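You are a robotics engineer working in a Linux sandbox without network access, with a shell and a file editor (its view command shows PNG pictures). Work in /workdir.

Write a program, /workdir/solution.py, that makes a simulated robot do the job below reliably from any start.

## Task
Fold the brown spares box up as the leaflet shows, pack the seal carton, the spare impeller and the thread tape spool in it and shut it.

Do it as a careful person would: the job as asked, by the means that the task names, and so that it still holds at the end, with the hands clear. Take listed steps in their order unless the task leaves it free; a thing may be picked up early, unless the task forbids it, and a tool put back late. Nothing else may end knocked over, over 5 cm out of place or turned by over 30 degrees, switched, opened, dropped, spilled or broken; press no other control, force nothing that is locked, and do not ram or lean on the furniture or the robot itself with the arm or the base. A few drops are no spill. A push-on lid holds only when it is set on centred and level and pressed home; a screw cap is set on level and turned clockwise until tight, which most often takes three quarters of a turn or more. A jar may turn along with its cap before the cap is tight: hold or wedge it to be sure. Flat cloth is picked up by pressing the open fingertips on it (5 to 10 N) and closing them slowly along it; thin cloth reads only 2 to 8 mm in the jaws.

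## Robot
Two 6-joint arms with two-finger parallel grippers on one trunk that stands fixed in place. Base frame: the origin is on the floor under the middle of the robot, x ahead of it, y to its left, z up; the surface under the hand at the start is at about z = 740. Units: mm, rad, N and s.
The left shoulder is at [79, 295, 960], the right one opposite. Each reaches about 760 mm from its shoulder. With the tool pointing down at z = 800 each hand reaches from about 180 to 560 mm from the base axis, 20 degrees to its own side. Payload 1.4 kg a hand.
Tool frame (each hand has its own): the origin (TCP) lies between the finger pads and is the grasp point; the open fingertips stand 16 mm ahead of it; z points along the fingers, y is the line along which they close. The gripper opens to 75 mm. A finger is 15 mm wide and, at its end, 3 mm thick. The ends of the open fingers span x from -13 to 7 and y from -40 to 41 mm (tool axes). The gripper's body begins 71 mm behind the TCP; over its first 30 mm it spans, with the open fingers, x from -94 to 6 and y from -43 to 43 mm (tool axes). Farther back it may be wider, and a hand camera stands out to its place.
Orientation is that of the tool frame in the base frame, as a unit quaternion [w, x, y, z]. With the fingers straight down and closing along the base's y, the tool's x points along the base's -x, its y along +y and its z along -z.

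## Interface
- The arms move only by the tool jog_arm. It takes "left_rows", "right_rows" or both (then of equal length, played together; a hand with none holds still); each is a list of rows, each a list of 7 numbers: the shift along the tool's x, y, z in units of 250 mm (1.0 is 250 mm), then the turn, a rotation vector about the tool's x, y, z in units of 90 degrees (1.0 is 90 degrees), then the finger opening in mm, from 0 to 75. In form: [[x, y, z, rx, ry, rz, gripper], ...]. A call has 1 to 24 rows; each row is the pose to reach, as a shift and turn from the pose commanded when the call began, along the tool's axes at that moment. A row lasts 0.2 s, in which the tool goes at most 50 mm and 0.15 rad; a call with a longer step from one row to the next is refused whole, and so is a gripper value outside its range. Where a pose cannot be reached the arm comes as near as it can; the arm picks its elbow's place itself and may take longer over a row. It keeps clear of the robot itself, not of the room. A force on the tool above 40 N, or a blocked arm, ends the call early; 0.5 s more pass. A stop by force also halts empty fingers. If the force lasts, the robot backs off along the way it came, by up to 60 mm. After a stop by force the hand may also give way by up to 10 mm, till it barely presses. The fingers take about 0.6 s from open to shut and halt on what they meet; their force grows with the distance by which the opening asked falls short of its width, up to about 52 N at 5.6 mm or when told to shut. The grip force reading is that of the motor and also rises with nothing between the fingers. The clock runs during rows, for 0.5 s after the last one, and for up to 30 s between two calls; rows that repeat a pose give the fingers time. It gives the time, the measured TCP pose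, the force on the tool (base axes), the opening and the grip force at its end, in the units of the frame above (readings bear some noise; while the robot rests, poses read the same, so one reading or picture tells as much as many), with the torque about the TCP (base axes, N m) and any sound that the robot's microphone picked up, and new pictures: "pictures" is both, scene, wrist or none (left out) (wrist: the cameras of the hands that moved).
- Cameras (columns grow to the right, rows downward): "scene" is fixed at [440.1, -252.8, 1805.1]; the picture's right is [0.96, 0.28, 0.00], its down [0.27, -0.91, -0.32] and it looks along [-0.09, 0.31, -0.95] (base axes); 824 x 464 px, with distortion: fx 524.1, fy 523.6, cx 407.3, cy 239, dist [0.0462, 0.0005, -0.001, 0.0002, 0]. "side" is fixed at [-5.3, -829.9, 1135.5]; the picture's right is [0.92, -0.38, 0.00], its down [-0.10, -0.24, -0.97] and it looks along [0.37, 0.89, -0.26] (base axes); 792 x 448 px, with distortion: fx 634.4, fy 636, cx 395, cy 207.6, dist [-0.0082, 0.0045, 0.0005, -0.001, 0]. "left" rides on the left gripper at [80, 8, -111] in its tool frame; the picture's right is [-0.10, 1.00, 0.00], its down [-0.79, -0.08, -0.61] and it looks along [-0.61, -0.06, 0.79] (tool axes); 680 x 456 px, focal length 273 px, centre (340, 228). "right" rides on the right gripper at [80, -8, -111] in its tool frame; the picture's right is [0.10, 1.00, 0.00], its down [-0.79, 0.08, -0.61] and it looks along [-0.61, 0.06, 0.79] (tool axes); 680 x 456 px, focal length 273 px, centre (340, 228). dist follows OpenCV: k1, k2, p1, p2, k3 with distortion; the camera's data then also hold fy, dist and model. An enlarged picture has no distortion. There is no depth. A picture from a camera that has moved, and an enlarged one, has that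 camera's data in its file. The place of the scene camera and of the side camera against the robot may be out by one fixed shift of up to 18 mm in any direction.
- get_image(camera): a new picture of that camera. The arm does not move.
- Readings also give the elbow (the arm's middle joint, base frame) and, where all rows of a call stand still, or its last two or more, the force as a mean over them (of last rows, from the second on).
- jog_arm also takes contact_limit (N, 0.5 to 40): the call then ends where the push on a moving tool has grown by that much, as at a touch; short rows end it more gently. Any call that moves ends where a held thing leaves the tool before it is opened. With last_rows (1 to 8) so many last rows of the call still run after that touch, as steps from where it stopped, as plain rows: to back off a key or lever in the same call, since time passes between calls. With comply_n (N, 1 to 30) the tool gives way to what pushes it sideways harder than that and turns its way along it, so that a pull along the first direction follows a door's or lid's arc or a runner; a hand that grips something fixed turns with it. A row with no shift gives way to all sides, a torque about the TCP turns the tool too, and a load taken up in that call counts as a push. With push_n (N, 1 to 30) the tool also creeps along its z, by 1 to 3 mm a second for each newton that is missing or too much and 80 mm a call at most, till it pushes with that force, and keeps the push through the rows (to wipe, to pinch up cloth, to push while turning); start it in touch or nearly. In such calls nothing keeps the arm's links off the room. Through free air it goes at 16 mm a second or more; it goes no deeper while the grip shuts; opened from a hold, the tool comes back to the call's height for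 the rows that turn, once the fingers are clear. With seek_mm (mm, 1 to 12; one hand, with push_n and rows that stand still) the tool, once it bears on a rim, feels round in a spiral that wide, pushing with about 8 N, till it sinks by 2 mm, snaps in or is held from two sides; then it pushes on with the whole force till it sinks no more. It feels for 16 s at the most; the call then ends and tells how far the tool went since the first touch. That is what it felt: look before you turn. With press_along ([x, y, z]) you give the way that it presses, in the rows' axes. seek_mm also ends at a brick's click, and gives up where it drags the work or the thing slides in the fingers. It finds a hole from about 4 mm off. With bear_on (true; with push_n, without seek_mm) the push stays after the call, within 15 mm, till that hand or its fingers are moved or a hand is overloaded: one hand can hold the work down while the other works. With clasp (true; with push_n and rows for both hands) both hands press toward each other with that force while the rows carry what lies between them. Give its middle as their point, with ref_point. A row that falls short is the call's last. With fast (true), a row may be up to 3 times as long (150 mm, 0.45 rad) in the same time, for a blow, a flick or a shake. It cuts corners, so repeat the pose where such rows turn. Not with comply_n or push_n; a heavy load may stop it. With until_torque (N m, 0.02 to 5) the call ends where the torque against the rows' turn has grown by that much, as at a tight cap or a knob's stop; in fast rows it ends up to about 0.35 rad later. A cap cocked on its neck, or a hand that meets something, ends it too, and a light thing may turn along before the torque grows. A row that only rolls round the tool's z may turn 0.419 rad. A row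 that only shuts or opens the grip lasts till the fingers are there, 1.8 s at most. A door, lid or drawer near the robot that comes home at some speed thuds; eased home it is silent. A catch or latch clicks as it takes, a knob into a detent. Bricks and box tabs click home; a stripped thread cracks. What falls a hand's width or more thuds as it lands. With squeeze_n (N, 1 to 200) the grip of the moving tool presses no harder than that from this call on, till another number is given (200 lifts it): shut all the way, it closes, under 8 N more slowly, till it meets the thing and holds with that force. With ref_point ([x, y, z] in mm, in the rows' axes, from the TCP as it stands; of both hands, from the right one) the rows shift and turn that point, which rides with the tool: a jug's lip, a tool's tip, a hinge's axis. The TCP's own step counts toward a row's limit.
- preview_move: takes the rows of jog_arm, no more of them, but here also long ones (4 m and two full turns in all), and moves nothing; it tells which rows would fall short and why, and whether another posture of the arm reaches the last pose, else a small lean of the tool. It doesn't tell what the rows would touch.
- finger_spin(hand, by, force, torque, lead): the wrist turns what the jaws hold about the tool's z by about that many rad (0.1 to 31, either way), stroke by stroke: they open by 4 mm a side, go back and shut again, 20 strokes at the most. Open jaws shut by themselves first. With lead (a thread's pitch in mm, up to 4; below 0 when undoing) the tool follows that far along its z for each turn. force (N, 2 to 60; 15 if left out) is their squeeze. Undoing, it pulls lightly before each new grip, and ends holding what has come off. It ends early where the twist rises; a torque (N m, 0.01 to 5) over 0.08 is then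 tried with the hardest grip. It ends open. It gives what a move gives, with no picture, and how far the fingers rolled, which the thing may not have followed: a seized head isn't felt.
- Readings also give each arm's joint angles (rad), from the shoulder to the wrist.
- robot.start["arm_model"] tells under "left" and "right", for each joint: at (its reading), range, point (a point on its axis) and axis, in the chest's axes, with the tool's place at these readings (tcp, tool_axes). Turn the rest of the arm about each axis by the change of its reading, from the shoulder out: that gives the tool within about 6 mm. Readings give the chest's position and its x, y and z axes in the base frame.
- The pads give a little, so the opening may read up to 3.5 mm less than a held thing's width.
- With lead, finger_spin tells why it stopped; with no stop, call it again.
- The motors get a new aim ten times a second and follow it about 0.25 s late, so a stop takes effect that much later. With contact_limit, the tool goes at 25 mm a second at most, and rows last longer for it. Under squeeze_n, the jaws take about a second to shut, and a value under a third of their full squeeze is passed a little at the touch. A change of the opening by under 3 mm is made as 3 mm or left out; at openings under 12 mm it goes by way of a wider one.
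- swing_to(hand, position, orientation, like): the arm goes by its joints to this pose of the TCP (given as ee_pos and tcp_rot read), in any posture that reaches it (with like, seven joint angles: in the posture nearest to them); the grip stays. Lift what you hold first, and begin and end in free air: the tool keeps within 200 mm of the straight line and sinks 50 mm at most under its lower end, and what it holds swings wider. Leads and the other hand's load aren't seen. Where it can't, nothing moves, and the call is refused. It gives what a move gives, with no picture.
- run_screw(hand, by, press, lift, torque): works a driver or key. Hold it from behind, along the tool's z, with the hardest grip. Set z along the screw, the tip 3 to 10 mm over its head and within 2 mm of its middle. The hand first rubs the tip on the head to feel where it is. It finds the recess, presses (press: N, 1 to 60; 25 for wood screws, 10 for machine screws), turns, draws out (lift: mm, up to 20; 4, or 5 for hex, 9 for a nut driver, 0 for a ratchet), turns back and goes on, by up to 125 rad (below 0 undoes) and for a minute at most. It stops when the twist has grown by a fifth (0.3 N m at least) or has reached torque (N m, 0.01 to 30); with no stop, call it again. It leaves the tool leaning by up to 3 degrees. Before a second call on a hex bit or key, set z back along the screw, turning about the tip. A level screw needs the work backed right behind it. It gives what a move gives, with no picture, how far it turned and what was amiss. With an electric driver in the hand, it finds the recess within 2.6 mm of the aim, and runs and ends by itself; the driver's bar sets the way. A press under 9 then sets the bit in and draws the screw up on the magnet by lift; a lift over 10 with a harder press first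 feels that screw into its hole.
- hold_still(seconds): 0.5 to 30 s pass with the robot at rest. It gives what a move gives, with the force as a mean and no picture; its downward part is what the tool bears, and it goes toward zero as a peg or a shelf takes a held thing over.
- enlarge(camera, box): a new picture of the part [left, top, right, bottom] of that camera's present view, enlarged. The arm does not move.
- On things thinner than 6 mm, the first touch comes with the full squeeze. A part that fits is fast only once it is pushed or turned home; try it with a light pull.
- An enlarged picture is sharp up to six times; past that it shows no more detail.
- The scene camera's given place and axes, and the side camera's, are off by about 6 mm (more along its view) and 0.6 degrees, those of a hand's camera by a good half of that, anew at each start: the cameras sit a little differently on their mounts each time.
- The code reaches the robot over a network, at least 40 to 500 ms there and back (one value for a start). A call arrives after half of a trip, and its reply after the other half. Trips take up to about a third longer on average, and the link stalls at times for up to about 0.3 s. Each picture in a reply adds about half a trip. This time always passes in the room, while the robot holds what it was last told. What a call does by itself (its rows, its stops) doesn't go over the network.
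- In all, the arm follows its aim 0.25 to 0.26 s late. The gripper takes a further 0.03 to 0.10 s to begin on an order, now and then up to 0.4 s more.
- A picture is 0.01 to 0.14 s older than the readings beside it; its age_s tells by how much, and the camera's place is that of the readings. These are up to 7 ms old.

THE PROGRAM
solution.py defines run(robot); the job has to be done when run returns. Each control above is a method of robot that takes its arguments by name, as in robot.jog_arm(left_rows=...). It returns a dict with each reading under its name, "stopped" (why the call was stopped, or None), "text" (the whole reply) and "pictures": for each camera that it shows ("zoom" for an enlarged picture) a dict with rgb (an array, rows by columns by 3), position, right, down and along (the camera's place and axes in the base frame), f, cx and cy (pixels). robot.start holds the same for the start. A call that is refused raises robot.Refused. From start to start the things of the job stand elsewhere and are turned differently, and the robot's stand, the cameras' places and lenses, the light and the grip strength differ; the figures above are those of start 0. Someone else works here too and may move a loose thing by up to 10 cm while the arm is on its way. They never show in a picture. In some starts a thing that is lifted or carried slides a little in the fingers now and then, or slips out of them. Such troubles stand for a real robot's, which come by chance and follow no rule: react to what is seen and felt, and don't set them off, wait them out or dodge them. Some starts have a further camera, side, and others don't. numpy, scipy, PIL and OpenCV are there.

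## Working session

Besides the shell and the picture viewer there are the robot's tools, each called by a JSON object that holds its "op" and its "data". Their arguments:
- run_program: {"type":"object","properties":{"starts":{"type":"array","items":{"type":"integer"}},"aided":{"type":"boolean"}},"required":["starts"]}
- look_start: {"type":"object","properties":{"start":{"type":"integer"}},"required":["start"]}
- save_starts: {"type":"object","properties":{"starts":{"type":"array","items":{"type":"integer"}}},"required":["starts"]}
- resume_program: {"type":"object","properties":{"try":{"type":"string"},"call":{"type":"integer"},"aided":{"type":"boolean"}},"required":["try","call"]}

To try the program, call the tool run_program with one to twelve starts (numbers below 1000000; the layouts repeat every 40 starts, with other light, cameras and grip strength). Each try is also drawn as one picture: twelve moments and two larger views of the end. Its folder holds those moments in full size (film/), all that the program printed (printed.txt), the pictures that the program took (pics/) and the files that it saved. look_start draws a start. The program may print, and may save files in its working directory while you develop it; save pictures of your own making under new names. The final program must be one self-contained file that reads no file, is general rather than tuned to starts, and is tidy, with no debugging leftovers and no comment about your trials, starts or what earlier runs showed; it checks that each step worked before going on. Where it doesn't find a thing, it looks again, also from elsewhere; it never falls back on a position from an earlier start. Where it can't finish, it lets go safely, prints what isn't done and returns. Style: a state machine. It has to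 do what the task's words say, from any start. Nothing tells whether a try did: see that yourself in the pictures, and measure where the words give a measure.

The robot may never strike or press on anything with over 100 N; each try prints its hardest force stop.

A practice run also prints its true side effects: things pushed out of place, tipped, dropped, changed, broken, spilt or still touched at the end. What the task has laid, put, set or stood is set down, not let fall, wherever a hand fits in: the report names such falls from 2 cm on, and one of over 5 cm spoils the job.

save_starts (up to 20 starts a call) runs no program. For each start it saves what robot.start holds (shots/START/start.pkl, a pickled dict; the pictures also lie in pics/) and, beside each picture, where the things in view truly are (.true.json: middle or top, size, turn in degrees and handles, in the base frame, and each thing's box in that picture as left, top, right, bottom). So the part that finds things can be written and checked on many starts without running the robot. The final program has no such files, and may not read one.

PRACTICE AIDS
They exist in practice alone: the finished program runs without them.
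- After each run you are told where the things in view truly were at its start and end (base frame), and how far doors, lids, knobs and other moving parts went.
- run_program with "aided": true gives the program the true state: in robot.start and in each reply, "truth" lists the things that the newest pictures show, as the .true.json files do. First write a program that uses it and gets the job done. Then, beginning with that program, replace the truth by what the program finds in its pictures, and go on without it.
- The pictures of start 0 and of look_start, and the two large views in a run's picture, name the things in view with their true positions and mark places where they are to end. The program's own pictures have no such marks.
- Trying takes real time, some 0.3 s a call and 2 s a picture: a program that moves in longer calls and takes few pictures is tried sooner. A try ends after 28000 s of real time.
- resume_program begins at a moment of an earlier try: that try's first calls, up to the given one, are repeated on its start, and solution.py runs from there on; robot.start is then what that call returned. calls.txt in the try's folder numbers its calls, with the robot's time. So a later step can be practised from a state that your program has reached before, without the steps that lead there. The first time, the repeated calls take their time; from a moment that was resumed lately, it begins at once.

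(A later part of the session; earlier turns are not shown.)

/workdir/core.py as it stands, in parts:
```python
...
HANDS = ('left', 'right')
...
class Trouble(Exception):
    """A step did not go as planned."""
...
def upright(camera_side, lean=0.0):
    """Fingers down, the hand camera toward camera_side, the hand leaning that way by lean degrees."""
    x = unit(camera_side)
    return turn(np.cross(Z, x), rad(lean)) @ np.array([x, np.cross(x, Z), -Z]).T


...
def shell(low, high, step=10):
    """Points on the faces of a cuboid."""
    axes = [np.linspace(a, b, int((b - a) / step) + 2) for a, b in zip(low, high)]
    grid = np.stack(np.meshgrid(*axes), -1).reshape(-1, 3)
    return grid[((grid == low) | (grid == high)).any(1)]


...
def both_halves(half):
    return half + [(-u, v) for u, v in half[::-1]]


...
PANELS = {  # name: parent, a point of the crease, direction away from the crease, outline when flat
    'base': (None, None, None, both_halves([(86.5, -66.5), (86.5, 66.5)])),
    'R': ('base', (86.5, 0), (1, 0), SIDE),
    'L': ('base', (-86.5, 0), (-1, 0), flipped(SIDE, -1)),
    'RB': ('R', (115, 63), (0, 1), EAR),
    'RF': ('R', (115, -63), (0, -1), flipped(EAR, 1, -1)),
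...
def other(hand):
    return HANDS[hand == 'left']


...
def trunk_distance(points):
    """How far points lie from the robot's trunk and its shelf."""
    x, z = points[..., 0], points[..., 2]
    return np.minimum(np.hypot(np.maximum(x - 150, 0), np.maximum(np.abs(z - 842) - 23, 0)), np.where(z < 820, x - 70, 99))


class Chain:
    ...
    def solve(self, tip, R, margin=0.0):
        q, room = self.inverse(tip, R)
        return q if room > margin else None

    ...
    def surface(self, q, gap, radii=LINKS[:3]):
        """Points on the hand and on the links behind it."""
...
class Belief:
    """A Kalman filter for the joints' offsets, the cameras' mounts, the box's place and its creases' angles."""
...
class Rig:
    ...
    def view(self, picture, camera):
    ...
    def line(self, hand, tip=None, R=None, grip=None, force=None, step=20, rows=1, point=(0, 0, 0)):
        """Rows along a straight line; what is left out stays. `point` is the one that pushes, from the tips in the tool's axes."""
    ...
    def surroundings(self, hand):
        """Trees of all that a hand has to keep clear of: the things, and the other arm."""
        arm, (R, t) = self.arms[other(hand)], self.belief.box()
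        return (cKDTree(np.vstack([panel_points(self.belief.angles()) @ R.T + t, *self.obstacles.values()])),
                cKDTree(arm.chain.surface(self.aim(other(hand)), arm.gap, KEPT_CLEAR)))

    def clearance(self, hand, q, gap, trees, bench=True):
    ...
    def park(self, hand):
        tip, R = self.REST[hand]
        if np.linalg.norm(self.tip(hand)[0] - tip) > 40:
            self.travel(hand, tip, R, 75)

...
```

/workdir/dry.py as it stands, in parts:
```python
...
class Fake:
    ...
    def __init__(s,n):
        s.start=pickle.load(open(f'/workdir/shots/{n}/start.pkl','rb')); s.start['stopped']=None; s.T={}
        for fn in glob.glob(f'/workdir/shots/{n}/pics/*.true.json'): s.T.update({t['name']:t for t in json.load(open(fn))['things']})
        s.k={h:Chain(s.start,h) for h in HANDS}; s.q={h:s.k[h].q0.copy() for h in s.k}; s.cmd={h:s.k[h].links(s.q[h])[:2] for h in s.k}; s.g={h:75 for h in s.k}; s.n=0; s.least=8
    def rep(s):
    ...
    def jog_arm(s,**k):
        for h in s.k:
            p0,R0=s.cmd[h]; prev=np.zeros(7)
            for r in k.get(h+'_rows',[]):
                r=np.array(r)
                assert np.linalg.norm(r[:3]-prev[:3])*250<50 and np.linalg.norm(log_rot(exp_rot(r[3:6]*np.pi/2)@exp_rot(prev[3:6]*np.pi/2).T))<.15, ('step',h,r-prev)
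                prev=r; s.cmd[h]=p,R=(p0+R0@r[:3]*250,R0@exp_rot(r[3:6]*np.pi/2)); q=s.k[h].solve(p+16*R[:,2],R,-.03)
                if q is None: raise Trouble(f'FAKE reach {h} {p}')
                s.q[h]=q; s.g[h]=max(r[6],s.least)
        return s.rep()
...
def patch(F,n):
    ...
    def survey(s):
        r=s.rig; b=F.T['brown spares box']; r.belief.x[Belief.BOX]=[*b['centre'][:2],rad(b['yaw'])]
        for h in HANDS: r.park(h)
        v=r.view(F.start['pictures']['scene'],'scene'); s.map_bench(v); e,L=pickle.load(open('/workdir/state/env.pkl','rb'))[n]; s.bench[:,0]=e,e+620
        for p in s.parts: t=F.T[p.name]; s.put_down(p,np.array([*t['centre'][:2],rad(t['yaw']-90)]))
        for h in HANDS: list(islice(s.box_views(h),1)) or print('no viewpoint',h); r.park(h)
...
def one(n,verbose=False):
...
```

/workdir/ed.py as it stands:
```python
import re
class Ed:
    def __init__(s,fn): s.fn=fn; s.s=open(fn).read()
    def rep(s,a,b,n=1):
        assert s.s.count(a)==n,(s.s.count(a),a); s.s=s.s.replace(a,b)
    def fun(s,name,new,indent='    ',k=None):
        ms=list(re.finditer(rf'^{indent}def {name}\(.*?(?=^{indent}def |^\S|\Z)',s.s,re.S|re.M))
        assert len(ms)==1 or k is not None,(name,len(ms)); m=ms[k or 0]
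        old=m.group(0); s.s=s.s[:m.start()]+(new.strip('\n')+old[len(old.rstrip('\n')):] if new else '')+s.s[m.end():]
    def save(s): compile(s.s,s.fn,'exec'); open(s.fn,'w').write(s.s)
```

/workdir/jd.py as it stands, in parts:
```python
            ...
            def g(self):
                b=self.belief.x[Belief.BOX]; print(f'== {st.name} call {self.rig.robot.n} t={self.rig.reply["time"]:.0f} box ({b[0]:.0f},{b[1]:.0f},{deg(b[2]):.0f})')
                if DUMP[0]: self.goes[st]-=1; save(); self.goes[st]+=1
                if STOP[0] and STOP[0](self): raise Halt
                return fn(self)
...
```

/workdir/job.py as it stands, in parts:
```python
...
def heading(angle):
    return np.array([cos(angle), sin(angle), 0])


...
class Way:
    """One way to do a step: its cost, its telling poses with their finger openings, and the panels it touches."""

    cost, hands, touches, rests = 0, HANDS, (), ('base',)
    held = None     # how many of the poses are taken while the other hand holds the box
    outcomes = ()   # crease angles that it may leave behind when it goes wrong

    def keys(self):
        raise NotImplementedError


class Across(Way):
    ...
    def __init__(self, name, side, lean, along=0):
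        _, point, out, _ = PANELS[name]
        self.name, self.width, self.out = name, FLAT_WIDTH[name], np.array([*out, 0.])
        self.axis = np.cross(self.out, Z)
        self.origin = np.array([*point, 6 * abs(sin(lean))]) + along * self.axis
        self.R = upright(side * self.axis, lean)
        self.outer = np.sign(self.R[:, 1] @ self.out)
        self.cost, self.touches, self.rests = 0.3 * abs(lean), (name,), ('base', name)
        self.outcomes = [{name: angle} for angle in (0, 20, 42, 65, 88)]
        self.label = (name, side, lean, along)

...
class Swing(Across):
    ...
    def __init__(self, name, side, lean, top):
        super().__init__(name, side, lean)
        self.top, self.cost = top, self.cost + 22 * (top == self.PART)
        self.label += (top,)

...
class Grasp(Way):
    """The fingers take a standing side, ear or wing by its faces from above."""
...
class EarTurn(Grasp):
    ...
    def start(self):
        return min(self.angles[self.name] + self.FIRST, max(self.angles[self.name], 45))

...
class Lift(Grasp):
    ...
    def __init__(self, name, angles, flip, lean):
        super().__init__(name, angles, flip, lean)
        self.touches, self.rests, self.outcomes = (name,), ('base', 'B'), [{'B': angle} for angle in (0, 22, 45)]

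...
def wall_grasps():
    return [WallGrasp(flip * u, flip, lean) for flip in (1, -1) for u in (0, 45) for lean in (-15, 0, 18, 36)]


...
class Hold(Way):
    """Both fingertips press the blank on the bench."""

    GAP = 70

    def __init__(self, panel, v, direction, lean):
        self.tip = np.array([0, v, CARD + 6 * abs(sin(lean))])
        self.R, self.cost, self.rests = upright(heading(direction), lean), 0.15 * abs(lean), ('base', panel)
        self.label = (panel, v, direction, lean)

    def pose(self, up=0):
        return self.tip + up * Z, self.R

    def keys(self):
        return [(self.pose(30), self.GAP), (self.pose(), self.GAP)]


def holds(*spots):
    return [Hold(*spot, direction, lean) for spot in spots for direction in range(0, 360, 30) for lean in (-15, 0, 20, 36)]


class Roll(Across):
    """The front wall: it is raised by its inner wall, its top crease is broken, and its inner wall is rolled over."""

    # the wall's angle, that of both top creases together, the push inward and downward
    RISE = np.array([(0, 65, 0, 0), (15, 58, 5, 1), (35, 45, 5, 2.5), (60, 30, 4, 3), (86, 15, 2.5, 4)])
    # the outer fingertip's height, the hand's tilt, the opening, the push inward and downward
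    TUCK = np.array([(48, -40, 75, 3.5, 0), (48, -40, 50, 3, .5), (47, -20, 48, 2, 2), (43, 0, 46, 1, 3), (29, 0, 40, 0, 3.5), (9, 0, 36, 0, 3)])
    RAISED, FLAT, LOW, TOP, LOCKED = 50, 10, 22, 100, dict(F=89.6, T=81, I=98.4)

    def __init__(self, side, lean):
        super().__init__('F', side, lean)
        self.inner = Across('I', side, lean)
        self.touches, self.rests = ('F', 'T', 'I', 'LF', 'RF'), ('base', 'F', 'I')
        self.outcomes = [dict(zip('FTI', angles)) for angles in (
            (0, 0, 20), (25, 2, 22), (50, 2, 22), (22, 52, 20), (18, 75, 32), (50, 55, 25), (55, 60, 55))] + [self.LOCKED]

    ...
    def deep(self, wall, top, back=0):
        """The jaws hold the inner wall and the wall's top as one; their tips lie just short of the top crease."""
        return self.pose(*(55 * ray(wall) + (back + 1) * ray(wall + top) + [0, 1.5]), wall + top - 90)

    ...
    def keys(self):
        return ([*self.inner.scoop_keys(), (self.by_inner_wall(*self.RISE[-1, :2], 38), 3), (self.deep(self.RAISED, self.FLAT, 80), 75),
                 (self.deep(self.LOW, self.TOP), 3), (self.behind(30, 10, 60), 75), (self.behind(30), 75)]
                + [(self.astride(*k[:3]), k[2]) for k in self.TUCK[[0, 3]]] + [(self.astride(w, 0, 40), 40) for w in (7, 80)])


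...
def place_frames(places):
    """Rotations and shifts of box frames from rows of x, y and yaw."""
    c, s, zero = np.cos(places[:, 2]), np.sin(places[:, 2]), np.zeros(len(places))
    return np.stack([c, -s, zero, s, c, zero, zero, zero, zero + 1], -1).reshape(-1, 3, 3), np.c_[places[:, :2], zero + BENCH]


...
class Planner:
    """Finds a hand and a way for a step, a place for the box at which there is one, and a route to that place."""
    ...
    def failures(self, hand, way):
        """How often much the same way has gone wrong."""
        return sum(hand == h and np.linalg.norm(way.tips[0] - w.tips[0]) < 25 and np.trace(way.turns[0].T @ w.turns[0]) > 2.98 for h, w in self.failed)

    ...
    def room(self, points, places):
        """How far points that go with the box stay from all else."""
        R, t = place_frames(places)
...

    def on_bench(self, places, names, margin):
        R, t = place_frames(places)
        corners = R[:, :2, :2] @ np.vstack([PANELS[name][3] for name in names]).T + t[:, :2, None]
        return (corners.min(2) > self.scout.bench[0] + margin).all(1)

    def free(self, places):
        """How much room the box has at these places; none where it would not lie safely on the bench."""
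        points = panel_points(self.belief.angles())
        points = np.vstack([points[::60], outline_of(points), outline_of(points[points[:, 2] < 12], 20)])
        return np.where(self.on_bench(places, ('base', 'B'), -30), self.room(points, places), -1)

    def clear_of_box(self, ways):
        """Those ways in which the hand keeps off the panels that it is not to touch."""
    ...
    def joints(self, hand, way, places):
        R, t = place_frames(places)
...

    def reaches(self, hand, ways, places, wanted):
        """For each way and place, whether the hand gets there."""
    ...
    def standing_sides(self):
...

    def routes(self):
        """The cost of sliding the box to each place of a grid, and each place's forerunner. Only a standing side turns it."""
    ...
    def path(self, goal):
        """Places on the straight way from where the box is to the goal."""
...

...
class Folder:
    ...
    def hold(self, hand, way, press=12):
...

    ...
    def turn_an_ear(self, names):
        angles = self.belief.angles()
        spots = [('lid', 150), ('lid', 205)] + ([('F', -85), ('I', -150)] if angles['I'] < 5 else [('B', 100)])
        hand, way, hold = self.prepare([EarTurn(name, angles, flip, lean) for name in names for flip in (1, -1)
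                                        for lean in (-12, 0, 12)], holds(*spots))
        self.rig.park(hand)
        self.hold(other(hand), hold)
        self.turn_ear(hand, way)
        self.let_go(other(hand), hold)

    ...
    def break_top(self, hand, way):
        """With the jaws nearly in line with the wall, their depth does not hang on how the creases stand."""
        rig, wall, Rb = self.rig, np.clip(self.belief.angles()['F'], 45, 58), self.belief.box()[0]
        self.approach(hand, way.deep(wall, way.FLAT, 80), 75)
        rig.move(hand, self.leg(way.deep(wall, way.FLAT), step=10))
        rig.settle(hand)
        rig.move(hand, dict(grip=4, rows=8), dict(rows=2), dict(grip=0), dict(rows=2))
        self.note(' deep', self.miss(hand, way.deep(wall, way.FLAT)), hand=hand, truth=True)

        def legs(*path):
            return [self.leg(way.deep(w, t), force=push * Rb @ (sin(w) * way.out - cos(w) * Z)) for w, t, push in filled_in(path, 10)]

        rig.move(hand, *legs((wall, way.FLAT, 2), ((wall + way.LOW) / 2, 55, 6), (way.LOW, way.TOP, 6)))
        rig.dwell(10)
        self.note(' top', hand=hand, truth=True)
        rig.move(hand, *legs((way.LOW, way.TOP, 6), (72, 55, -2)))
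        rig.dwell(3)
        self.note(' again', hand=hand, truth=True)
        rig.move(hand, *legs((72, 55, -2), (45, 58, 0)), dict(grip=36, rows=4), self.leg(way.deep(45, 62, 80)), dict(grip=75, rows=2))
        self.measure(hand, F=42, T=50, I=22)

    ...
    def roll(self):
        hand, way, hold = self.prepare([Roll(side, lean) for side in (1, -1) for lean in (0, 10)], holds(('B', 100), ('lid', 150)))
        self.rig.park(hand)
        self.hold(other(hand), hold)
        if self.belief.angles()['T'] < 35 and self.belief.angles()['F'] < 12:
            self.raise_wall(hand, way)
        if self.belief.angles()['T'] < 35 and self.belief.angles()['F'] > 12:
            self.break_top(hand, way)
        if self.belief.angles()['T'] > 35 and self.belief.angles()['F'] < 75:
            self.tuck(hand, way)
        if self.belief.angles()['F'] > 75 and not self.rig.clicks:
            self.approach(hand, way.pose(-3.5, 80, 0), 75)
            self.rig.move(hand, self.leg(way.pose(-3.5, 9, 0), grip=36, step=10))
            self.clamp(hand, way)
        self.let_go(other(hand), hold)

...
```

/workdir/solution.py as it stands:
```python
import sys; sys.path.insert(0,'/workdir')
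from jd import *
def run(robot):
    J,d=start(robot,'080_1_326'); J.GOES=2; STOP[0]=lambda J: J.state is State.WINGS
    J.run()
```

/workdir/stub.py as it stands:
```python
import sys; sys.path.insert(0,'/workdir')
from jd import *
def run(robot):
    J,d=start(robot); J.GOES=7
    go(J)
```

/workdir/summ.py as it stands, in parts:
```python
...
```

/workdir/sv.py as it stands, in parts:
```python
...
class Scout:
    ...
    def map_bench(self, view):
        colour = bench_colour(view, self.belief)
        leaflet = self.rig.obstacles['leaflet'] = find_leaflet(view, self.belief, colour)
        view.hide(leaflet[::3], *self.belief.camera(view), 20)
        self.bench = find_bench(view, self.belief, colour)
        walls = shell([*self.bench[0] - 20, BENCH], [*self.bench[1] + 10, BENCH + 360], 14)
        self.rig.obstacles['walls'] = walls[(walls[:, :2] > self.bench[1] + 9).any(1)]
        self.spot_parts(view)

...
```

{"op": "resume_program", "data": {"try": "080_start1", "call": 326, "aided": true}}

```text
start 1: the program ran to its end; ended at 1065 s after 111 calls; force stops 0; side effects: none; picture: runs/086_start1/film.png
truly, at the start (base frame, mm): brown spares box middle [460.0, 70.0, 741.0], turned 3.0 degrees; seal carton middle [306.0, -259.0, 752.0], turned -40.0 degrees; brown spares box inside top [460.0, 72.0, 743.0], turned 3.0 degrees; spare impeller middle [434.0, -185.0, 751.0], turned -19.0 degrees; thread tape spool middle [574.0, -170.0, 749.0], turned -33.0 degrees; brown spares box left side middle [346.0, 65.0, 741.0], turned to -0.0 degrees (shut 90.0, open 0.0); brown spares box left front ear middle [350.0, -27.0, 741.0], turned to -0.0 degrees (shut 90.0, open 0.0); brown spares box left back ear middle [342.0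, 158.0, 741.0], turned to 0.0 degrees (shut 90.0, open 0.0); brown spares box front wall middle [464.0, -24.0, 741.0], turned to -0.0 degrees (shut 90.0, open 0.0); brown spares box wall top middle [466.0, -55.0, 741.0], turned to -0.0 degrees (shut 90.0, open 0.0); brown spares box left lid wing middle [349.0, 252.0, 741.0], turned to 0.0 degrees (shut 90.0, open 0.0); brown spares box back wall middle [456.0, 165.0, 741.0], turned to -0.0 degrees (shut 90.0, open 0.0); brown spares box inner wall middle [467.0, -85.0, 741.0], turned to -0.0 degrees (shut 90.0, open 0.0); brown spares box lid middle [452.0, 254.0, 741.0], turned to -0.0 degrees (shut 90.0, open 0.0); brown spares box right side middle [574.0, 76.0, 741.0], turned to -0.0 degrees (shut 90.0, open 0.0); brown spares box right front ear middle [578.0, -17.0, 741.0], turned to -0.0 degrees (shut 90.0, open 0.0)
truly, at the end (base frame, mm): brown spares box middle [376.0, 63.0, 742.0], turned -6.0 degrees; seal carton middle [306.0, -259.0, 752.0], turned -40.0 degrees; brown spares box inside top [376.0, 64.0, 743.0], turned -6.0 degrees; spare impeller middle [434.0, -185.0, 751.0], turned -19.0 degrees; thread tape spool middle [574.0, -170.0, 749.0], turned -33.0 degrees; brown spares box left lid wing middle [292.0, 258.0, 742.0], turned to 0.1 degrees (shut 90.0, open 0.0); brown spares box lid flap middle [402.0, 329.0, 742.0], turned to 0.0 degrees (shut 90.0, open 0.0); brown spares box lid middle [394.0, 245.0, 742.0], turned to 0.0 degrees (shut 90.0, open 0.0); brown spares box left back ear middle [325.0, 132.0, 769.0], turned to 87.6 degrees (shut 90.0, open 0.0); brown spares box back wall middle [385.0, 157.0, 742.0], turned to -0.0 degrees (shut 90.0, open 0.0); brown spares box right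 lid wing middle [496.0, 238.0, 742.0], turned to 0.2 degrees (shut 90.0, open 0.0); brown spares box left side middle [289.0, 71.0, 769.0], turned to 89.7 degrees (shut 90.0, open 0.0); brown spares box right back ear middle [439.0, 123.0, 769.0], turned to 83.7 degrees (shut 90.0, open 0.0)
truly, parts that move: brown spares box left side turns from 90 (shut) to 0 (open) degrees: -0 at the start, -0 to 90 on the way, 89.7 at the end; brown spares box left front ear turns from 90 (shut) to 0 (open) degrees: -0 at the start, -0 to 90.8 on the way, 89.6 at the end; brown spares box left back ear turns from 90 (shut) to 0 (open) degrees: 0 at the start, 0 to 87.8 on the way, 87.6 at the end; brown spares box front wall turns from 90 (shut) to 0 (open) degrees: -0 at the start, -0 to 90.2 on the way, 89.6 at the end; brown spares box wall top turns from 90 (shut) to 0 (open) degrees: -0 at the start, -2.3 to 96.1 on the way, 80.1 at the end; brown spares box left lid wing turns from 90 (shut) to 0 (open) degrees: 0 at the start, 0 to 0.1 on the way, 0.1 at the end; brown spares box back wall turns from 90 (shut) to 0 (open) degrees: -0 at the start, -0 to 4.1 on the way, -0 at the end; brown spares box inner wall turns from 90 (shut) to 0 (open) degrees: -0 at the start, -0 to 109.5 on the way, 99 at the end
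== FRONT_WALL call 326 t=816 box (382,59,-7)
plan right ('F', 1, 10, 0) ('lid', 150, 180, 0)
  # 341 stopped in row 5 (right hand): the held thing left the tool; the commanded pose is now the measured one
 rise {'B': 1.0, 'F': 80.7, 'I': 22.5} [376, 63] -6.0 tilt 1 743.0 [ -2.3 -69.8  86.8] F[-2.2 -4.6  1.4] g2.2/52.0 hold 11.1
 risen 1.51 {'LF': 89.4, 'B': 0.0, 'F': 88.4, 'T': -2.3, 'I': 16.4, 'RF': 89.4} [376, 63] -6.0 [ -1.9 -63.7  85.5] F[ 1.1 -2.7  1.4] g2.2/51.5 hold 11.5
 seen {'F': '46+-0.8', 'I': '24+-1.6'} fit 1.00 {'LF': 87.9, 'F': 45.5, 'T': -0.5, 'I': 26.6} [376, 63] -6.0
 deep [-0.8 -1.9 -0.2] {'I': 13.2, 'RF': 88.1} [376, 63] -6.0 [  -0.8 -107.1   42.8] F[-1.3 -0.3  0.7] g2.4/51.8 hold 12.2
 top {'F': 15.3, 'T': 91.1, 'I': 17.4} [376, 63] -6.0 [  -0.8 -118.6   20.3] F[-0.5 -1.9  3.2] g2.6/51.9 hold 11.6
While rolling the front wall over the ears: the right hand cannot reach [369. -47. 784.].
== RECOVER call 373 t=916 box (381,56,-7)
  (look004 scene 0.90)
  (look005 left 0.82)
== FRONT_WALL call 388 t=962 box (381,57,-7)
plan right ('F', 1, 10, 0) ('lid', 150, 210, 0)
  settle [-2.  -1.4 -1.2] -> [ 1.3  0.3 -1. ] 1 calls; trim [ 0.   0.  -2.2 -6.   0.   0. ]
 up 1.0 [1.7 2.4 4.1] {'LF': 89.5, 'B': 3.1, 'F': 89.0, 'T': 48.6, 'I': 28.1, 'RF': 89.5} [376, 63] -6.0 tilt 3 745.0 [  1.7 -36.9  77.2] F[-1.6 -4.3  1.6] g75.0/0.1 hold 11.2
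  # 408 stopped in row 1 (right hand): the held thing left the tool; the commanded pose is now the measured one
 roll [ 2.2  1.5 -1.5] {'L': 89.9, 'B': -0.0, 'T': 96.1, 'I': 55.3, 'R': 89.9} [376, 63] -6.0 [  2.2 -49.5   8.6] F[0.5 1.7 1.3] g36.7/0.8 hold 11.2
 clamp {'B': 1.9, 'T': 70.0, 'I': 105.3} [376, 63] -6.0 tilt 2 744.0 [  3.2 -60.1   8.4] F[ 1.2  0.9 -1.2] g13.0/11.9 hold 11.4
  # 420 heard: click, click
 drag 12 -26.0 {'B': -0.0, 'T': 80.3, 'I': 100.0} [376, 63] -6.0 [  3.6 -59.8  17. ] F[-1.4  1.2 21.6] g9.0/17.8 hold 10.8
 seen {'F': '89+-1.0', 'T': '81+-1.1', 'I': '98+-1.1'} fit 1.00 {'I': 99.0} [376, 63] -6.0
Not done: rolling the front wall over the ears; folding the wings and the flap; raising the back wall; packing the parts; shutting the lid
```

```bash
cd /workdir && python - <<'E'
from ed import Ed
e=Ed('job.py')
e.rep("(72, 55, -2)","(*way.AGAIN, -2)",2)
e.rep("    RAISED, FLAT, LOW, TOP, LOCKED = 50, 10, 22, 100, dict(F=89.6, T=81, I=98.4)","    RAISED, FLAT, LOW, TOP, AGAIN = 48, 10, 22, 100, (68, 52)      # angles of the wall and of its top while the top crease is broken\n    LOCKED = dict(F=89.6, T=81, I=98.4)")
e.rep("(self.deep(self.LOW, self.TOP), 3), ","(self.deep(self.LOW, self.TOP), 3), (self.deep(*self.AGAIN), 3), ")
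e.save()
E
sed -n 50,80p dry.py; time (timeout 550 python dry.py 0 8 16 17 > d1.txt 2>&1 & timeout 550 python dry.py 29 30 31 36 > d2.txt 2>&1; wait); cut -c1-330 d1.txt d2.txt
```

```text
        if a[0]=='plan': log.append(a[2][0].split()[-1][:4]+'.'+a[1][0])
        if a[0]=='slide': log.append(f'>{"S" if a[2][0]=="base" else ""}({a[3][0]:.0f},{a[3][1]:.0f},{a[4]%360:.0f})')
        if a[0] in('aside',' pulled'): log.append(a[0].strip().upper())
        print(*a)
    Folder.note=Carrier.note=staticmethod(note); STOP[0]=lambda J:J.state is State.RECOVER
    with contextlib.redirect_stdout(sys.stdout if verbose else f): go(J)
    return f"{n} {' '.join(log)} {[l for l in f.getvalue().splitlines() if l.startswith(('While','Not','no '))]} {F.n}c {time.time()-t:.0f}s"
if __name__=='__main__':
    if 'v' in sys.argv: print(one(int(sys.argv[1]),True))
    else:
        from multiprocessing import Pool
        with Pool(2,maxtasksperchild=1) as p:
            for l in p.imap(one,map(int,sys.argv[1:])): print(l,flush=True)
0 >S(340,220,149) ['no viewpoint left', 'While standing the sides up: the left hand finds no free way to [332. 218. 773.].'] 8c 10s
8 R.l ['no viewpoint left', 'While standing the sides up: the left hand finds no free way to [398. 140. 771.].'] 8c 6s
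16 >S(440,140,351) L.r ['While standing the sides up: the edge of panel L does not come up.'] 60c 5s
17 >S(480,160,6) L.l ['While standing the sides up: the edge of panel L does not come up.'] 58c 4s
29 ASIDE >S(480,200,188) R.l ['While standing the sides up: the edge of panel R does not come up.'] 72c 11s
30 R.l ['While standing the sides up: the edge of panel R does not come up.'] 53c 3s
31 L.l ['While standing the sides up: the edge of panel L does not come up.'] 53c 4s
36 >S(520,160,36) L.l ['While standing the sides up: the edge of panel L does not come up.'] 59c 5s
real	0m13.949s
user	0m22.885s
sys	0m2.650s
```

```bash
cd /workdir && python - <<'E'
from ed import Ed
e=Ed('dry.py')
e.rep("s.q[h]=q; s.g[h]=max(r[6],s.least)","s.q[h]=q; s.sq=k.get('squeeze_n',getattr(s,'sq',200)) if 1 else 0; s.g[h]=max(r[6],s.least)+12*(s.__dict__['sq']<9.5)")
e.rep("s.n=0; s.least=8","s.n=0; s.least=8; s.sq=200")
e.save()
E
python dry.py 0 v 2>&1 | cut -c1-200 | tail -8; python dry.py 8 v 2>&1 | cut -c1-200| tail -6; python summ.py 2>/dev/null | awk 'NR==1||NR==9' | cut -c1-250
```

```text
== SURVEY call 0 t=0 box (0,0,0)
no viewpoint left
== SIDES call 8 t=0 box (345,239,149)
slide left ('base', 25, 0, 0) [340. 220.] 149.0
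While standing the sides up: the left hand finds no free way to [332. 218. 773.].
== RECOVER call 8 t=0 box (345,239,149)
halted
0 >S(340,220,149) [] 8c 5s
== SIDES call 8 t=0 box (289,144,-2)
plan left ('R', 1, -12, 0, 104) None
While standing the sides up: the left hand finds no free way to [398. 140. 771.].
== RECOVER call 8 t=0 box (289,144,-2)
halted
8 R.l [] 8c 3s
0 box [345.0, 239.0, 741.0] [173.0, 133.0, 3.0] 149.0 | in [146.0, 96.0] | [('seal', [472.0, -227.0, 752.0], [55.0, 40.0, 24.0], -85.0), ('spar', [375.0, -80.0, 751.0], [52.0, 52.0, 22.0], -164.0), ('thre', [511.0, -104.0, 749.0], [54.0, 54.0, 18.0],
8 box [289.0, 144.0, 741.0] [173.0, 133.0, 3.0] -2.0 | in [146.0, 96.0] | [('seal', [404.0, -82.0, 752.0], [55.0, 40.0, 24.0], -87.0), ('spar', [283.0, -108.0, 751.0], [52.0, 52.0, 22.0], 29.0), ('thre', [533.0, -60.0, 749.0], [54.0, 54.0, 18.0], 134
```

```bash
cd /workdir && cat > t9.py <<'E'
import dry,sys
from dry import *
tr=Rig.travel
def travel(s,hand,tip,R,grip):
    try: tr(s,hand,tip,R,grip)
    except Trouble as t:
        arm=s.arms[hand]; a,b=s.aim(hand),arm.chain.solve(tip,R); trees=s.surroundings(hand); print(t,deg(a),deg(b),file=sys.stderr)
        for q in np.linspace(a,b,6):
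            P=arm.chain.surface(q,75); print('  ',arm.chain.tip(q)[0],[round(x.query(P)[0].min()) for x in trees],round(trunk_distance(P).min()),round(P[:,2].min()-BENCH),file=sys.stderr)
        raise
Rig.travel=travel
one(int(sys.argv[1]))
E
python t9.py 0 2>&1 | tail -8; python t9.py 8 2>&1 | tail -7; python - <<'E'
import sys; sys.path.insert(0,'/workdir')
import pickle
for n in (0,8):
    s=pickle.load(open(f'/workdir/shots/{n}/start.pkl','rb')); print(s['left_ee_pos'],s['right_ee_pos'])
print(pickle.load(open('/workdir/state/env.pkl','rb'))[0][0],pickle.load(open('/workdir/state/env.pkl','rb'))[8][0])
E
```

```text
   [272.4 231.7 970. ] [159, 460] 99 230
the left hand finds no free way to [332. 218. 773.] [-32.7   1.2 104.2  74.6  90.  -32.7] [ 18.7  26.5 118.6  34.9  90.  -12.3]
   [250.  449.9 960. ] [1, 555] 99 220
   [291.5 418.1 923.7] [1, 559] 99 184
   [322.6 374.9 886.2] [16, 556] 99 146
   [340.4 324.3 848.1] [67, 544] 99 108
   [343.6 270.3 810.2] [69, 525] 99 70
   [332.1 217.6 773. ] [32, 481] 87 33
the left hand finds no free way to [398. 140. 771.] [-32.6   1.3 104.3  74.4  90.  -32.6] [ 12.7  34.8 109.2  37.6  77.5 100.9]
   [250. 450. 960.] [2, 555] 99 220
   [299.7 401.  924.1] [2, 563] 99 182
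   [342.6 340.7 887.4] [5, 559] 99 144
   [374.9 273.8 850. ] [48, 509] 99 107
   [393.9 205.3 811.5] [68, 465] 99 70
   [397.6 140.2 771.3] [27, 433] 99 27
[331.6, 216.1, 990.3] [282.4, -436.6, 1001.1]
[361.1, 162.4, 952.5] [319.5, -90.2, 952.5]
196.0 157.0
```

```bash
cd /workdir && cat > t9.py <<'E'
import dry,sys
from dry import *
for n in range(40):
    F=Fake(n); J,d=start(F,aided=False); r=J.rig; s=J.scout; b=F.T['brown spares box']; r.belief.x[Belief.BOX]=[*b['centre'][:2],rad(b['yaw'])]
    v=r.view(F.start['pictures']['scene'],'scene'); s.map_bench(v)
    P=r.arms['left'].chain.surface(r.arms['left'].chain.solve(*r.REST['left']),75)
    D={k:round(cKDTree(p).query(P)[0].min()) for k,p in r.obstacles.items() if k in('leaflet','walls')}
    L=r.obstacles['leaflet']; 
    if min(D.values())<90: print(n,D,s.bench.ravel(),'leaflet',L[:,:2].min(0),L[:,:2].max(0),[k for k in F.T if 'spares box' not in k][3:],F.start['left_ee_pos'])
E
python t9.py
```

```text
8 {'leaflet': 274, 'walls': 60} [ 192. -632.  812.  560.] leaflet [478.   36.7] [722.4 477.9] ['leaflet'] [361.1, 162.4, 952.5]
```

View /workdir/start0/pics/000_scene.png

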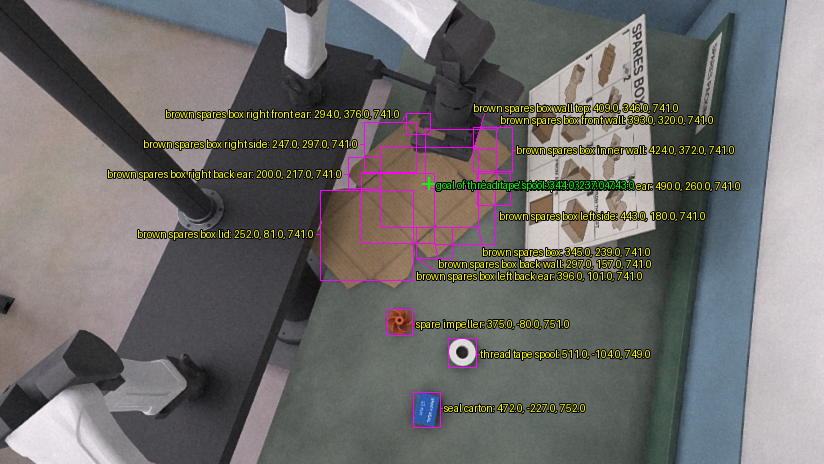

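```bash
cd /workdir && python - <<'E'
from ed import Ed
e=Ed('dry.py')
e.rep('''        for h in HANDS: r.park(h)
        v=r.view(F.start['pictures']['scene'],'scene'); s.map_bench(v);''','''        v=r.view(F.start['pictures']['scene'],'scene')
        for h in HANDS: r.park(h)
        s.map_bench(v);''')
e.save()
e=Ed('sv.py')
e.rep('''        walls = shell(''','''        self.bench[1, 1] = max(self.bench[1, 1], self.rig.REST['left'][0][1] + 85)
        walls = shell(''')
e.save()
E
time timeout 570 python dry.py $(seq 0 39) > d1.txt 2>&1; awk '{n=gsub(/>/,">"); print $1,n,$(NF-1),$NF}' d1.txt | tr '\n' ';'; echo; grep "While\|Not\|no view\|Error" d1.txt | cut -c1-400
```

```text
0 13 403c 29s;1 12 398c 27s;2 4 142c 14s;3 13 407c 31s;4 15 424c 34s;5 9 372c 25s;6 14 411c 31s;7 15 420c 29s;8 11 426c 31s;9 10 403c 24s;10 11 383c 24s;11 12 393c 25s;12 15 410c 28s;13 10 407c 26s;14 12 417c 26s;15 10 375c 23s;16 16 442c 28s;17 15 437c 30s;18 12 428c 27s;19 14 428c 28s;20 10 378c 22s;21 12 390c 24s;22 13 399c 24s;23 13 428c 25s;24 15 413c 26s;25 10 420c 26s;26 11 384c 23s;27 12 392c 24s;28 13 437c 25s;29 10 181c 18s;30 13 316c 25s;31 9 288c 21s;32 11 397c 23s;33 12 400c 25s;34 14 400c 26s;35 13 413c 24s;36 13 435c 30s;37 10 377c 21s;38 16 438c 27s;39 10 402c 22s;
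2 L.l >(400,80,45) R.l >(420,60,35) RB.l >(460,100,15) LB.l I.l LF.r >(360,80,355) RF.r ['While rolling the front wall over the ears: neither hand can slide the box.'] 142c 14s
29 ASIDE >S(480,200,188) R.l >(440,180,218) L.l >(380,180,268) R.l >(440,140,218) >(480,120,208) RB.r >(380,140,268) >(440,160,338) >(460,160,338) LB.l I.l >(480,120,18) LF.r >(420,160,328) ['While turning the front ears in: neither hand can slide the box.'] 181c 18s
30 R.l >(480,240,214) >(460,320,254) R.l >(460,320,264) L.l >(520,320,334) LB.l >(460,320,4) RB.l I.l >(540,60,14) LF.r >(560,280,124) >(580,280,144) RF.l >(540,300,174) >(500,280,184) F.l >(480,300,184) flap.l >(520,360,124) LW.l >(620,380,114) RW.l ASIDE ASIDE ['While raising the back wall: there is no place at which the hands reach the box.'] 316c 25s
31 L.l >(500,120,74) R.l >(500,120,44) RB.l >(500,160,24) LB.l I.l >(520,80,14) LF.r >(540,100,104) >(580,160,144) RF.l >(540,160,184) F.l flap.r >(480,160,144) LW.r >(600,160,84) RW.l ASIDE ASIDE ['While raising the back wall: there is no place at which the hands reach the box.'] 288c 21s
real	8m31.583s
user	15m9.346s
sys	1m16.171s
```

```bash
cd /workdir && cat > t9.py <<'E'
import dry,sys
from dry import *
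ca=Planner.carrier
def carrier(s,route):
    try: return ca(s,route)
    except Trouble:
        P=lambda *a:print(*a,file=sys.stderr)
        P('here',s.belief.x[Belief.BOX]*[1,1,57.3],'free',s.free(s.belief.x[Belief.BOX][None]),'route',[tuple((r*[1,1,57.3]).round().astype(int).tolist()) for r in route][:8],len(route))
        angles=s.belief.angles(); H=s.clear_of_box([Grasp(name, angles, flip, lean) for name in s.standing_sides() for flip in (1, -1) for lean in (-30, -15, 0, 15, 30)])
        path=s.path(route[0]); P('room',s.free(path),[h.label for h in H])
        for hand in HANDS:
            for w in H:
                q,sl=s.joints(hand,w,path)
                if sl.min()>0: P(hand,w.label,(sl*100).round(),s.room(w.outline,path).round(),round(min(s.rig.clearance(hand,k,36,(s.things,cKDTree(s.resting[other(hand)])),False) for k in q[:,1])))
        raise
Planner.carrier=carrier
print(one(int(sys.argv[1])))
E
(python t9.py 2 > d1.txt 2>&1 & python t9.py 29 > d2.txt 2>&1; wait); cut -c1-260 d1.txt d2.txt
```

```text
here [360.  80.  -5.] free [22.6] route [(360, 100, 345), (360, 120, 335), (360, 140, 325), (360, 140, 315), (360, 140, 305), (340, 160, 295), (340, 180, 285), (340, 200, 275)] 15
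room [22.6 11.3 16.  16. ] [('L', 1, -30), ('L', 1, -15), ('L', 1, 0), ('L', 1, 15), ('L', -1, -15), ('L', -1, 0), ('L', -1, 15), ('L', -1, 30), ('R', 1, -15), ('R', 1, 0), ('R', 1, 15), ('R', 1, 30), ('R', -1, -30), ('R', -1, -15), ('R', -1, 0), ('R', -1, 15)
left ('L', 1, -30) [76. 75. 76. 77.] [71. 71. 71. 71.] 40
left ('L', 1, -15) [104.  99.  95.  91.] [70. 62. 62. 62.] 40
left ('L', 1, 0) [121. 124. 123. 115.] [70. 62. 62. 54.] 40
left ('L', 1, 15) [ 84.  90.  97. 103.] [62. 57. 54. 46.] 40
left ('L', -1, -15) [10. 39. 67. 76.] [78. 78. 78. 86.] 40
left ('R', 1, 0) [48. 50. 52. 54.] [99. 99. 99. 99.] 40
left ('R', 1, 15) [80. 78. 75. 72.] [99. 99. 99. 99.] 40
left ('R', 1, 30) [105.  97.  89.  81.] [99. 99. 99. 99.] 40
left ('R', -1, -15) [ 4. 19. 34. 43.] [99. 99. 99. 99.] 40
left ('R', -1, 0) [36. 52. 66. 66.] [99. 99. 99. 99.] 40
left ('R', -1, 15) [59. 75. 84. 79.] [99. 99. 99. 99.] 40
right ('L', -1, 0) [62. 48. 31. 12.] [78. 78. 78. 78.] 40
right ('L', -1, 15) [131. 128. 124. 115.] [70. 70. 70. 62.] 40
right ('L', -1, 30) [159. 165. 172. 180.] [70. 68. 62. 54.] 40
right ('R', -1, -30) [74. 79. 85. 90.] [99. 99. 99. 99.] 40
2 L.l >(400,80,45) R.l >(420,60,35) RB.l >(460,100,15) LB.l I.l LF.r >(360,80,355) RF.r ['While rolling the front wall over the ears: neither hand can slide the box.'] 142c 11s
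here [420. 160. -32.] free [40.] route [(400, 160, 318), (380, 160, 308), (380, 160, 298), (380, 160, 288), (380, 160, 278), (380, 160, 268), (400, 160, 268)] 7
room [40.  40.  46.6 56. ] [('L', 1, -30), ('L', 1, -15), ('L', 1, 0), ('L', 1, 15), ('L', -1, -15), ('L', -1, 0), ('L', -1, 15), ('L', -1, 30), ('R', 1, -15), ('R', 1, 0), ('R', 1, 15), ('R', 1, 30), ('R', -1, -30), ('R', -1, -15), ('R', -1, 0), ('R', -1, 15)
left ('L', 1, 0) [97. 80. 62. 44.] [99. 99. 94. 86.] 40
left ('L', 1, 15) [105.  96.  88.  80.] [88. 80. 73. 65.] 40
left ('L', -1, -15) [109. 106. 103. 100.] [99. 99. 99. 99.] 40
left ('L', -1, 0) [126. 124. 123. 122.] [99. 99. 99. 99.] 40
left ('L', -1, 15) [110. 105. 101.  97.] [99. 94. 86. 78.] 40
left ('L', -1, 30) [105.  96.  88.  81.] [83. 68. 60. 47.] 40
left ('R', 1, -15) [53. 62. 70. 77.] [99. 99. 99. 99.] 40
left ('R', 1, 0) [46. 52. 57. 62.] [99. 99. 99. 99.] 40
left ('R', 1, 15) [29. 32. 35. 38.] [99. 99. 99. 99.] 40
left ('R', -1, -30) [51. 61. 71. 80.] [99. 99. 99. 99.] 40
left ('R', -1, -15) [49. 56. 63. 69.] [99. 99. 99. 99.] 40
left ('R', -1, 0) [37. 41. 45. 49.] [99. 99. 99. 99.] 40
left ('R', -1, 15) [10. 12. 14. 17.] [99. 99. 99. 99.] 40
right ('L', -1, 30) [58. 53. 48. 42.] [83. 68. 60. 47.] 40
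right ('R', -1, -30) [23. 41. 58. 73.] [99. 99. 99. 99.] 40
29 ASIDE >S(480,200,188) R.l >(440,180,218) L.l >(380,180,268) R.l >(440,140,218) >(480,120,208) RB.r >(380,140,268) >(440,160,338) >(460,160,338) LB.l I.l >(480,120,18) LF.r >(420,160,328) ['While turning the front ears in: neither hand can slide the box.'] 1
```

```bash
cd /workdir && python - <<'E'
from ed import Ed
e=Ed('job.py')
e.fun('carrier','''
    def carrier(self, route):
        """The farthest place of a route to which one hand can slide the box, with that hand and its hold."""
        angles = self.belief.angles()
        holding = self.clear_of_box([Grasp(name, angles, flip, lean) for name in self.standing_sides() for flip in (1, -1)
                                     for lean in (-30, -15, 0, 15, 30, 45, -45)] or holds(('base', 25)))
        for goal in route[::-1]:
            path = self.path(goal)
            room = self.free(path)
            if goal is not route[0] and room.min() < min(room[0] - 5, 12):
                continue
            tried = [(hand, way, *self.joints(hand, way, path)) for hand in HANDS for way in holding]
            tried = [(way.penalty + 15 * self.failures(hand, way) - min(100 * slack.min(), 30), hand, way, q) for hand, way, q, slack in tried
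                     if slack.min() > .08 and self.room(way.outline, path).min() > 13]
            for _, hand, way, q in sorted(tried, key=lambda entry: entry[0])[:12]:
                trees = self.things, cKDTree(self.resting[other(hand)])
                if min(self.rig.clearance(hand, k, way.GAP, trees, False) for k in q[::3, 1]) > 12:
                    self.chosen = [(hand, way)]
                    return goal, hand, way
        raise Trouble('neither hand can slide the box')
''')
e.save()
E
cat > t9.py <<'E'
import dry,sys
from dry import *
st=Planner.station
def station(s,ways,holding,wanted):
    r=st(s,ways,holding,wanted)
    if r is None and wanted<.1:
        P=lambda *a:print(*a,file=sys.stderr)
        cost,_=s.routes(); room=s.free(s.grid); P(type(ways[0]).__name__,'bench',s.scout.bench.ravel(),'leaflet',s.rig.obstacles['leaflet'][:,:2].min(0),'cells',np.isfinite(cost).sum(),(room>16).sum())
        cells=np.flatnonzero(room>16)
        for hand in HANDS:
            w=s.reaches(hand,ways,s.grid[cells],wanted); h=s.reaches(other(hand),holding,s.grid[cells],wanted); both=(w&(np.array([x.holds for x in ways])@h)).any(0)
            P(hand,'work',w.any(0).sum(),'hold',h.any(0).sum(),'both',both.sum(),'routed',np.isfinite(cost[cells[both]]).sum(),[tuple((g*[1,1,57.3]).round().astype(int).tolist()) for g in s.grid[cells[both]][::max(1,both.sum()//8)]])
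    return r
Planner.station=station
print(one(int(sys.argv[1])))
E
(python t9.py 30 > d1.txt 2>&1 & python t9.py 31 > d2.txt 2>&1; wait); tail -n4 d1.txt d2.txt | cut -c1-300
```

```text
==> d1.txt <==
Lift bench [ 349. -396.  969.  796.] leaflet [739.2   5.4] cells 7906 7917
left work 1403 hold 2606 both 1 routed 1 [(480, -40, 314)]
right work 340 hold 4553 both 0 routed 0 []
30 R.l >(440,300,244) >(460,300,254) R.l L.l >(480,300,314) >(520,300,334) LB.l >(460,300,4) RB.l I.l >(540,60,14) LF.r >(580,300,134) >(580,280,144) RF.l >(540,300,174) >(500,280,184) F.l >(480,300,184) flap.l >(520,360,124) LW.l >(620,380,114) RW.l ASIDE ASIDE ['While raising the back wall: there 

==> d2.txt <==
Lift bench [ 352. -496.  972.  696.] leaflet [769.1 -55.8] cells 9231 9344
left work 1367 hold 3413 both 1 routed 1 [(480, -40, 314)]
right work 618 hold 4939 both 0 routed 0 []
31 L.l >(500,120,74) R.l >(500,120,44) RB.l >(500,160,24) LB.l I.l >(520,80,14) LF.r >(580,160,144) RF.l >(540,160,184) F.l flap.r >(480,160,144) LW.r >(600,160,84) RW.l ASIDE ASIDE ['While raising the back wall: there is no place at which the hands reach the box.'] 285c 22s
```

```bash
cd /workdir && python - <<'E'
from ed import Ed
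e=Ed('job.py')
e.rep('''    cost, hands, touches, rests = 0, HANDS, (), ('base',)
''','''    cost, hands, touches = 0, HANDS, ()
    rests = both_halves([(62, -50), (62, 50)])      # points that need the bench under them
''')
e.rep('''        self.cost, self.touches, self.rests = 0.3 * abs(lean), (name,), ('base', name)
''','''        self.cost, self.touches = 0.3 * abs(lean), (name,)
        self.rests = Way.rests + [(self.origin + x * self.out + s * self.axis)[:2] for x in (0, self.width + 8) for s in (-40, 40)]
''')
e.rep("        self.touches, self.rests, self.outcomes = (name,), ('base', 'B'), [{'B': angle} for angle in (0, 22, 45)]","        self.touches, self.outcomes = (name,), [{'B': angle} for angle in (0, 22, 45)]")
e.rep('''        self.R, self.cost, self.rests = upright(heading(direction), lean), 0.15 * abs(lean), ('base', panel)
''','''        self.R, self.cost = upright(heading(direction), lean), 0.15 * abs(lean)
        self.rests = Way.rests + [(self.tip + y * self.R[:, 1])[:2] for y in (-45, 45)]
''')
e.rep("        self.touches, self.rests = ('F', 'T', 'I', 'LF', 'RF'), ('base', 'F', 'I')\n","        self.touches = 'F', 'T', 'I', 'LF', 'RF'\n")
e.fun('on_bench','''
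    def on_bench(self, places, points, margin):
        R, t = place_frames(places)
        return ((R[:, :2, :2] @ np.transpose(points)).min(2) + t[:, :2] > self.scout.bench[0] + margin).all(1)
''')
e.rep("self.on_bench(places, ('base', 'B'), -30)","self.on_bench(places, PANELS['base'][3] + PANELS['B'][3], -30)")
e.rep("for u in (0, 45) for lean in (-15, 0, 18, 36)]","for u in (0, 45) for lean in (-15, 0, 18, 33, 44)]")
e.rep("def __init__(self, panel, v, direction, lean):","def __init__(self, v, direction, lean):")
e.rep("self.label = (panel, v, direction, lean)","self.label = ('hold', v, direction, lean)")
e.rep("[Hold(*spot, direction, lean) for spot in spots","[Hold(v, direction, lean) for v in spots")
e.rep("holds(('base', 25))","holds(25)")
e.rep("spots = [('lid', 150), ('lid', 205)] + ([('F', -85), ('I', -150)] if angles['I'] < 5 else [('B', 100)])","spots = [150, 205] + ([-85, -150] if angles['I'] < 5 else [100])")
e.rep("holds(('B', 100), ('lid', 150))","holds(100, 150)")
e.rep('''    """Both fingertips press the blank on the bench."""''','''    """Both fingertips press the blank on the bench, somewhere along its middle line."""''')
e.save()
e=Ed('dry.py'); e.rep('a[2][0]=="base"','a[2][0]=="hold"'); e.save()
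E
time timeout 570 python dry.py 2 29 30 31 > d1.txt 2>&1; cut -c1-420 d1.txt
```

```text
2 L.l >(400,80,45) R.l >(420,60,35) RB.l >(460,100,15) LB.l I.l LF.r >(340,80,5) RF.r >(380,120,25) >(380,80,35) F.r >(380,80,25) RW.l >(420,80,15) flap.l >(540,100,55) LW.l >(400,200,35) RW.l >(400,200,25) shut.l >(380,160,25) impe.r cart.r >(380,120,25) spoo.r >(400,160,15) shut.l [] 394c 26s
29 ASIDE >S(480,200,188) R.l >(440,180,218) L.l >(380,180,268) R.l >(440,140,228) RB.r >(380,140,268) >(400,160,328) LB.l >(440,160,338) I.l >(440,160,18) LF.r >(460,160,118) RF.l >(400,260,168) F.l >(420,260,168) flap.l >(420,240,148) LW.r >(560,240,88) RW.l >(420,260,38) RW.l >(420,260,28) shut.l impe.l >(420,200,38) cart.r >(420,80,38) spoo.r >(440,140,8) shut.l [] 445c 32s
30 R.l >(460,180,224) L.l >(440,220,264) R.l >(480,260,304) LB.l >(440,260,344) RB.l >(460,260,344) I.l >(540,120,14) >(540,40,14) LF.r >(540,280,134) RF.l >(560,300,164) >(500,280,184) F.l >(480,300,184) flap.l >(520,360,124) LW.l >(600,360,84) RW.l >(440,240,14) RW.l shut.l >(440,120,14) impe.r cart.l PULLED ASIDE >(440,60,14) spoo.r >(460,120,4) shut.l [] 448c 31s
31 L.l >(500,120,74) R.l >(500,120,44) RB.l >(500,160,24) LB.l I.l >(480,120,24) LF.r >(520,120,114) RF.l >(500,200,174) F.l flap.r >(480,160,144) LW.r >(600,160,84) RW.l >(440,220,14) RW.l shut.l >(460,100,14) impe.r cart.r PULLED ASIDE >(460,40,14) spoo.r >(480,120,4) shut.l [] 406c 27s
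real	0m59.650s
user	1m42.979s
sys	0m9.219s
```

```bash
cd /workdir && cp stub.py solution.py
```

```text
(no output)
```

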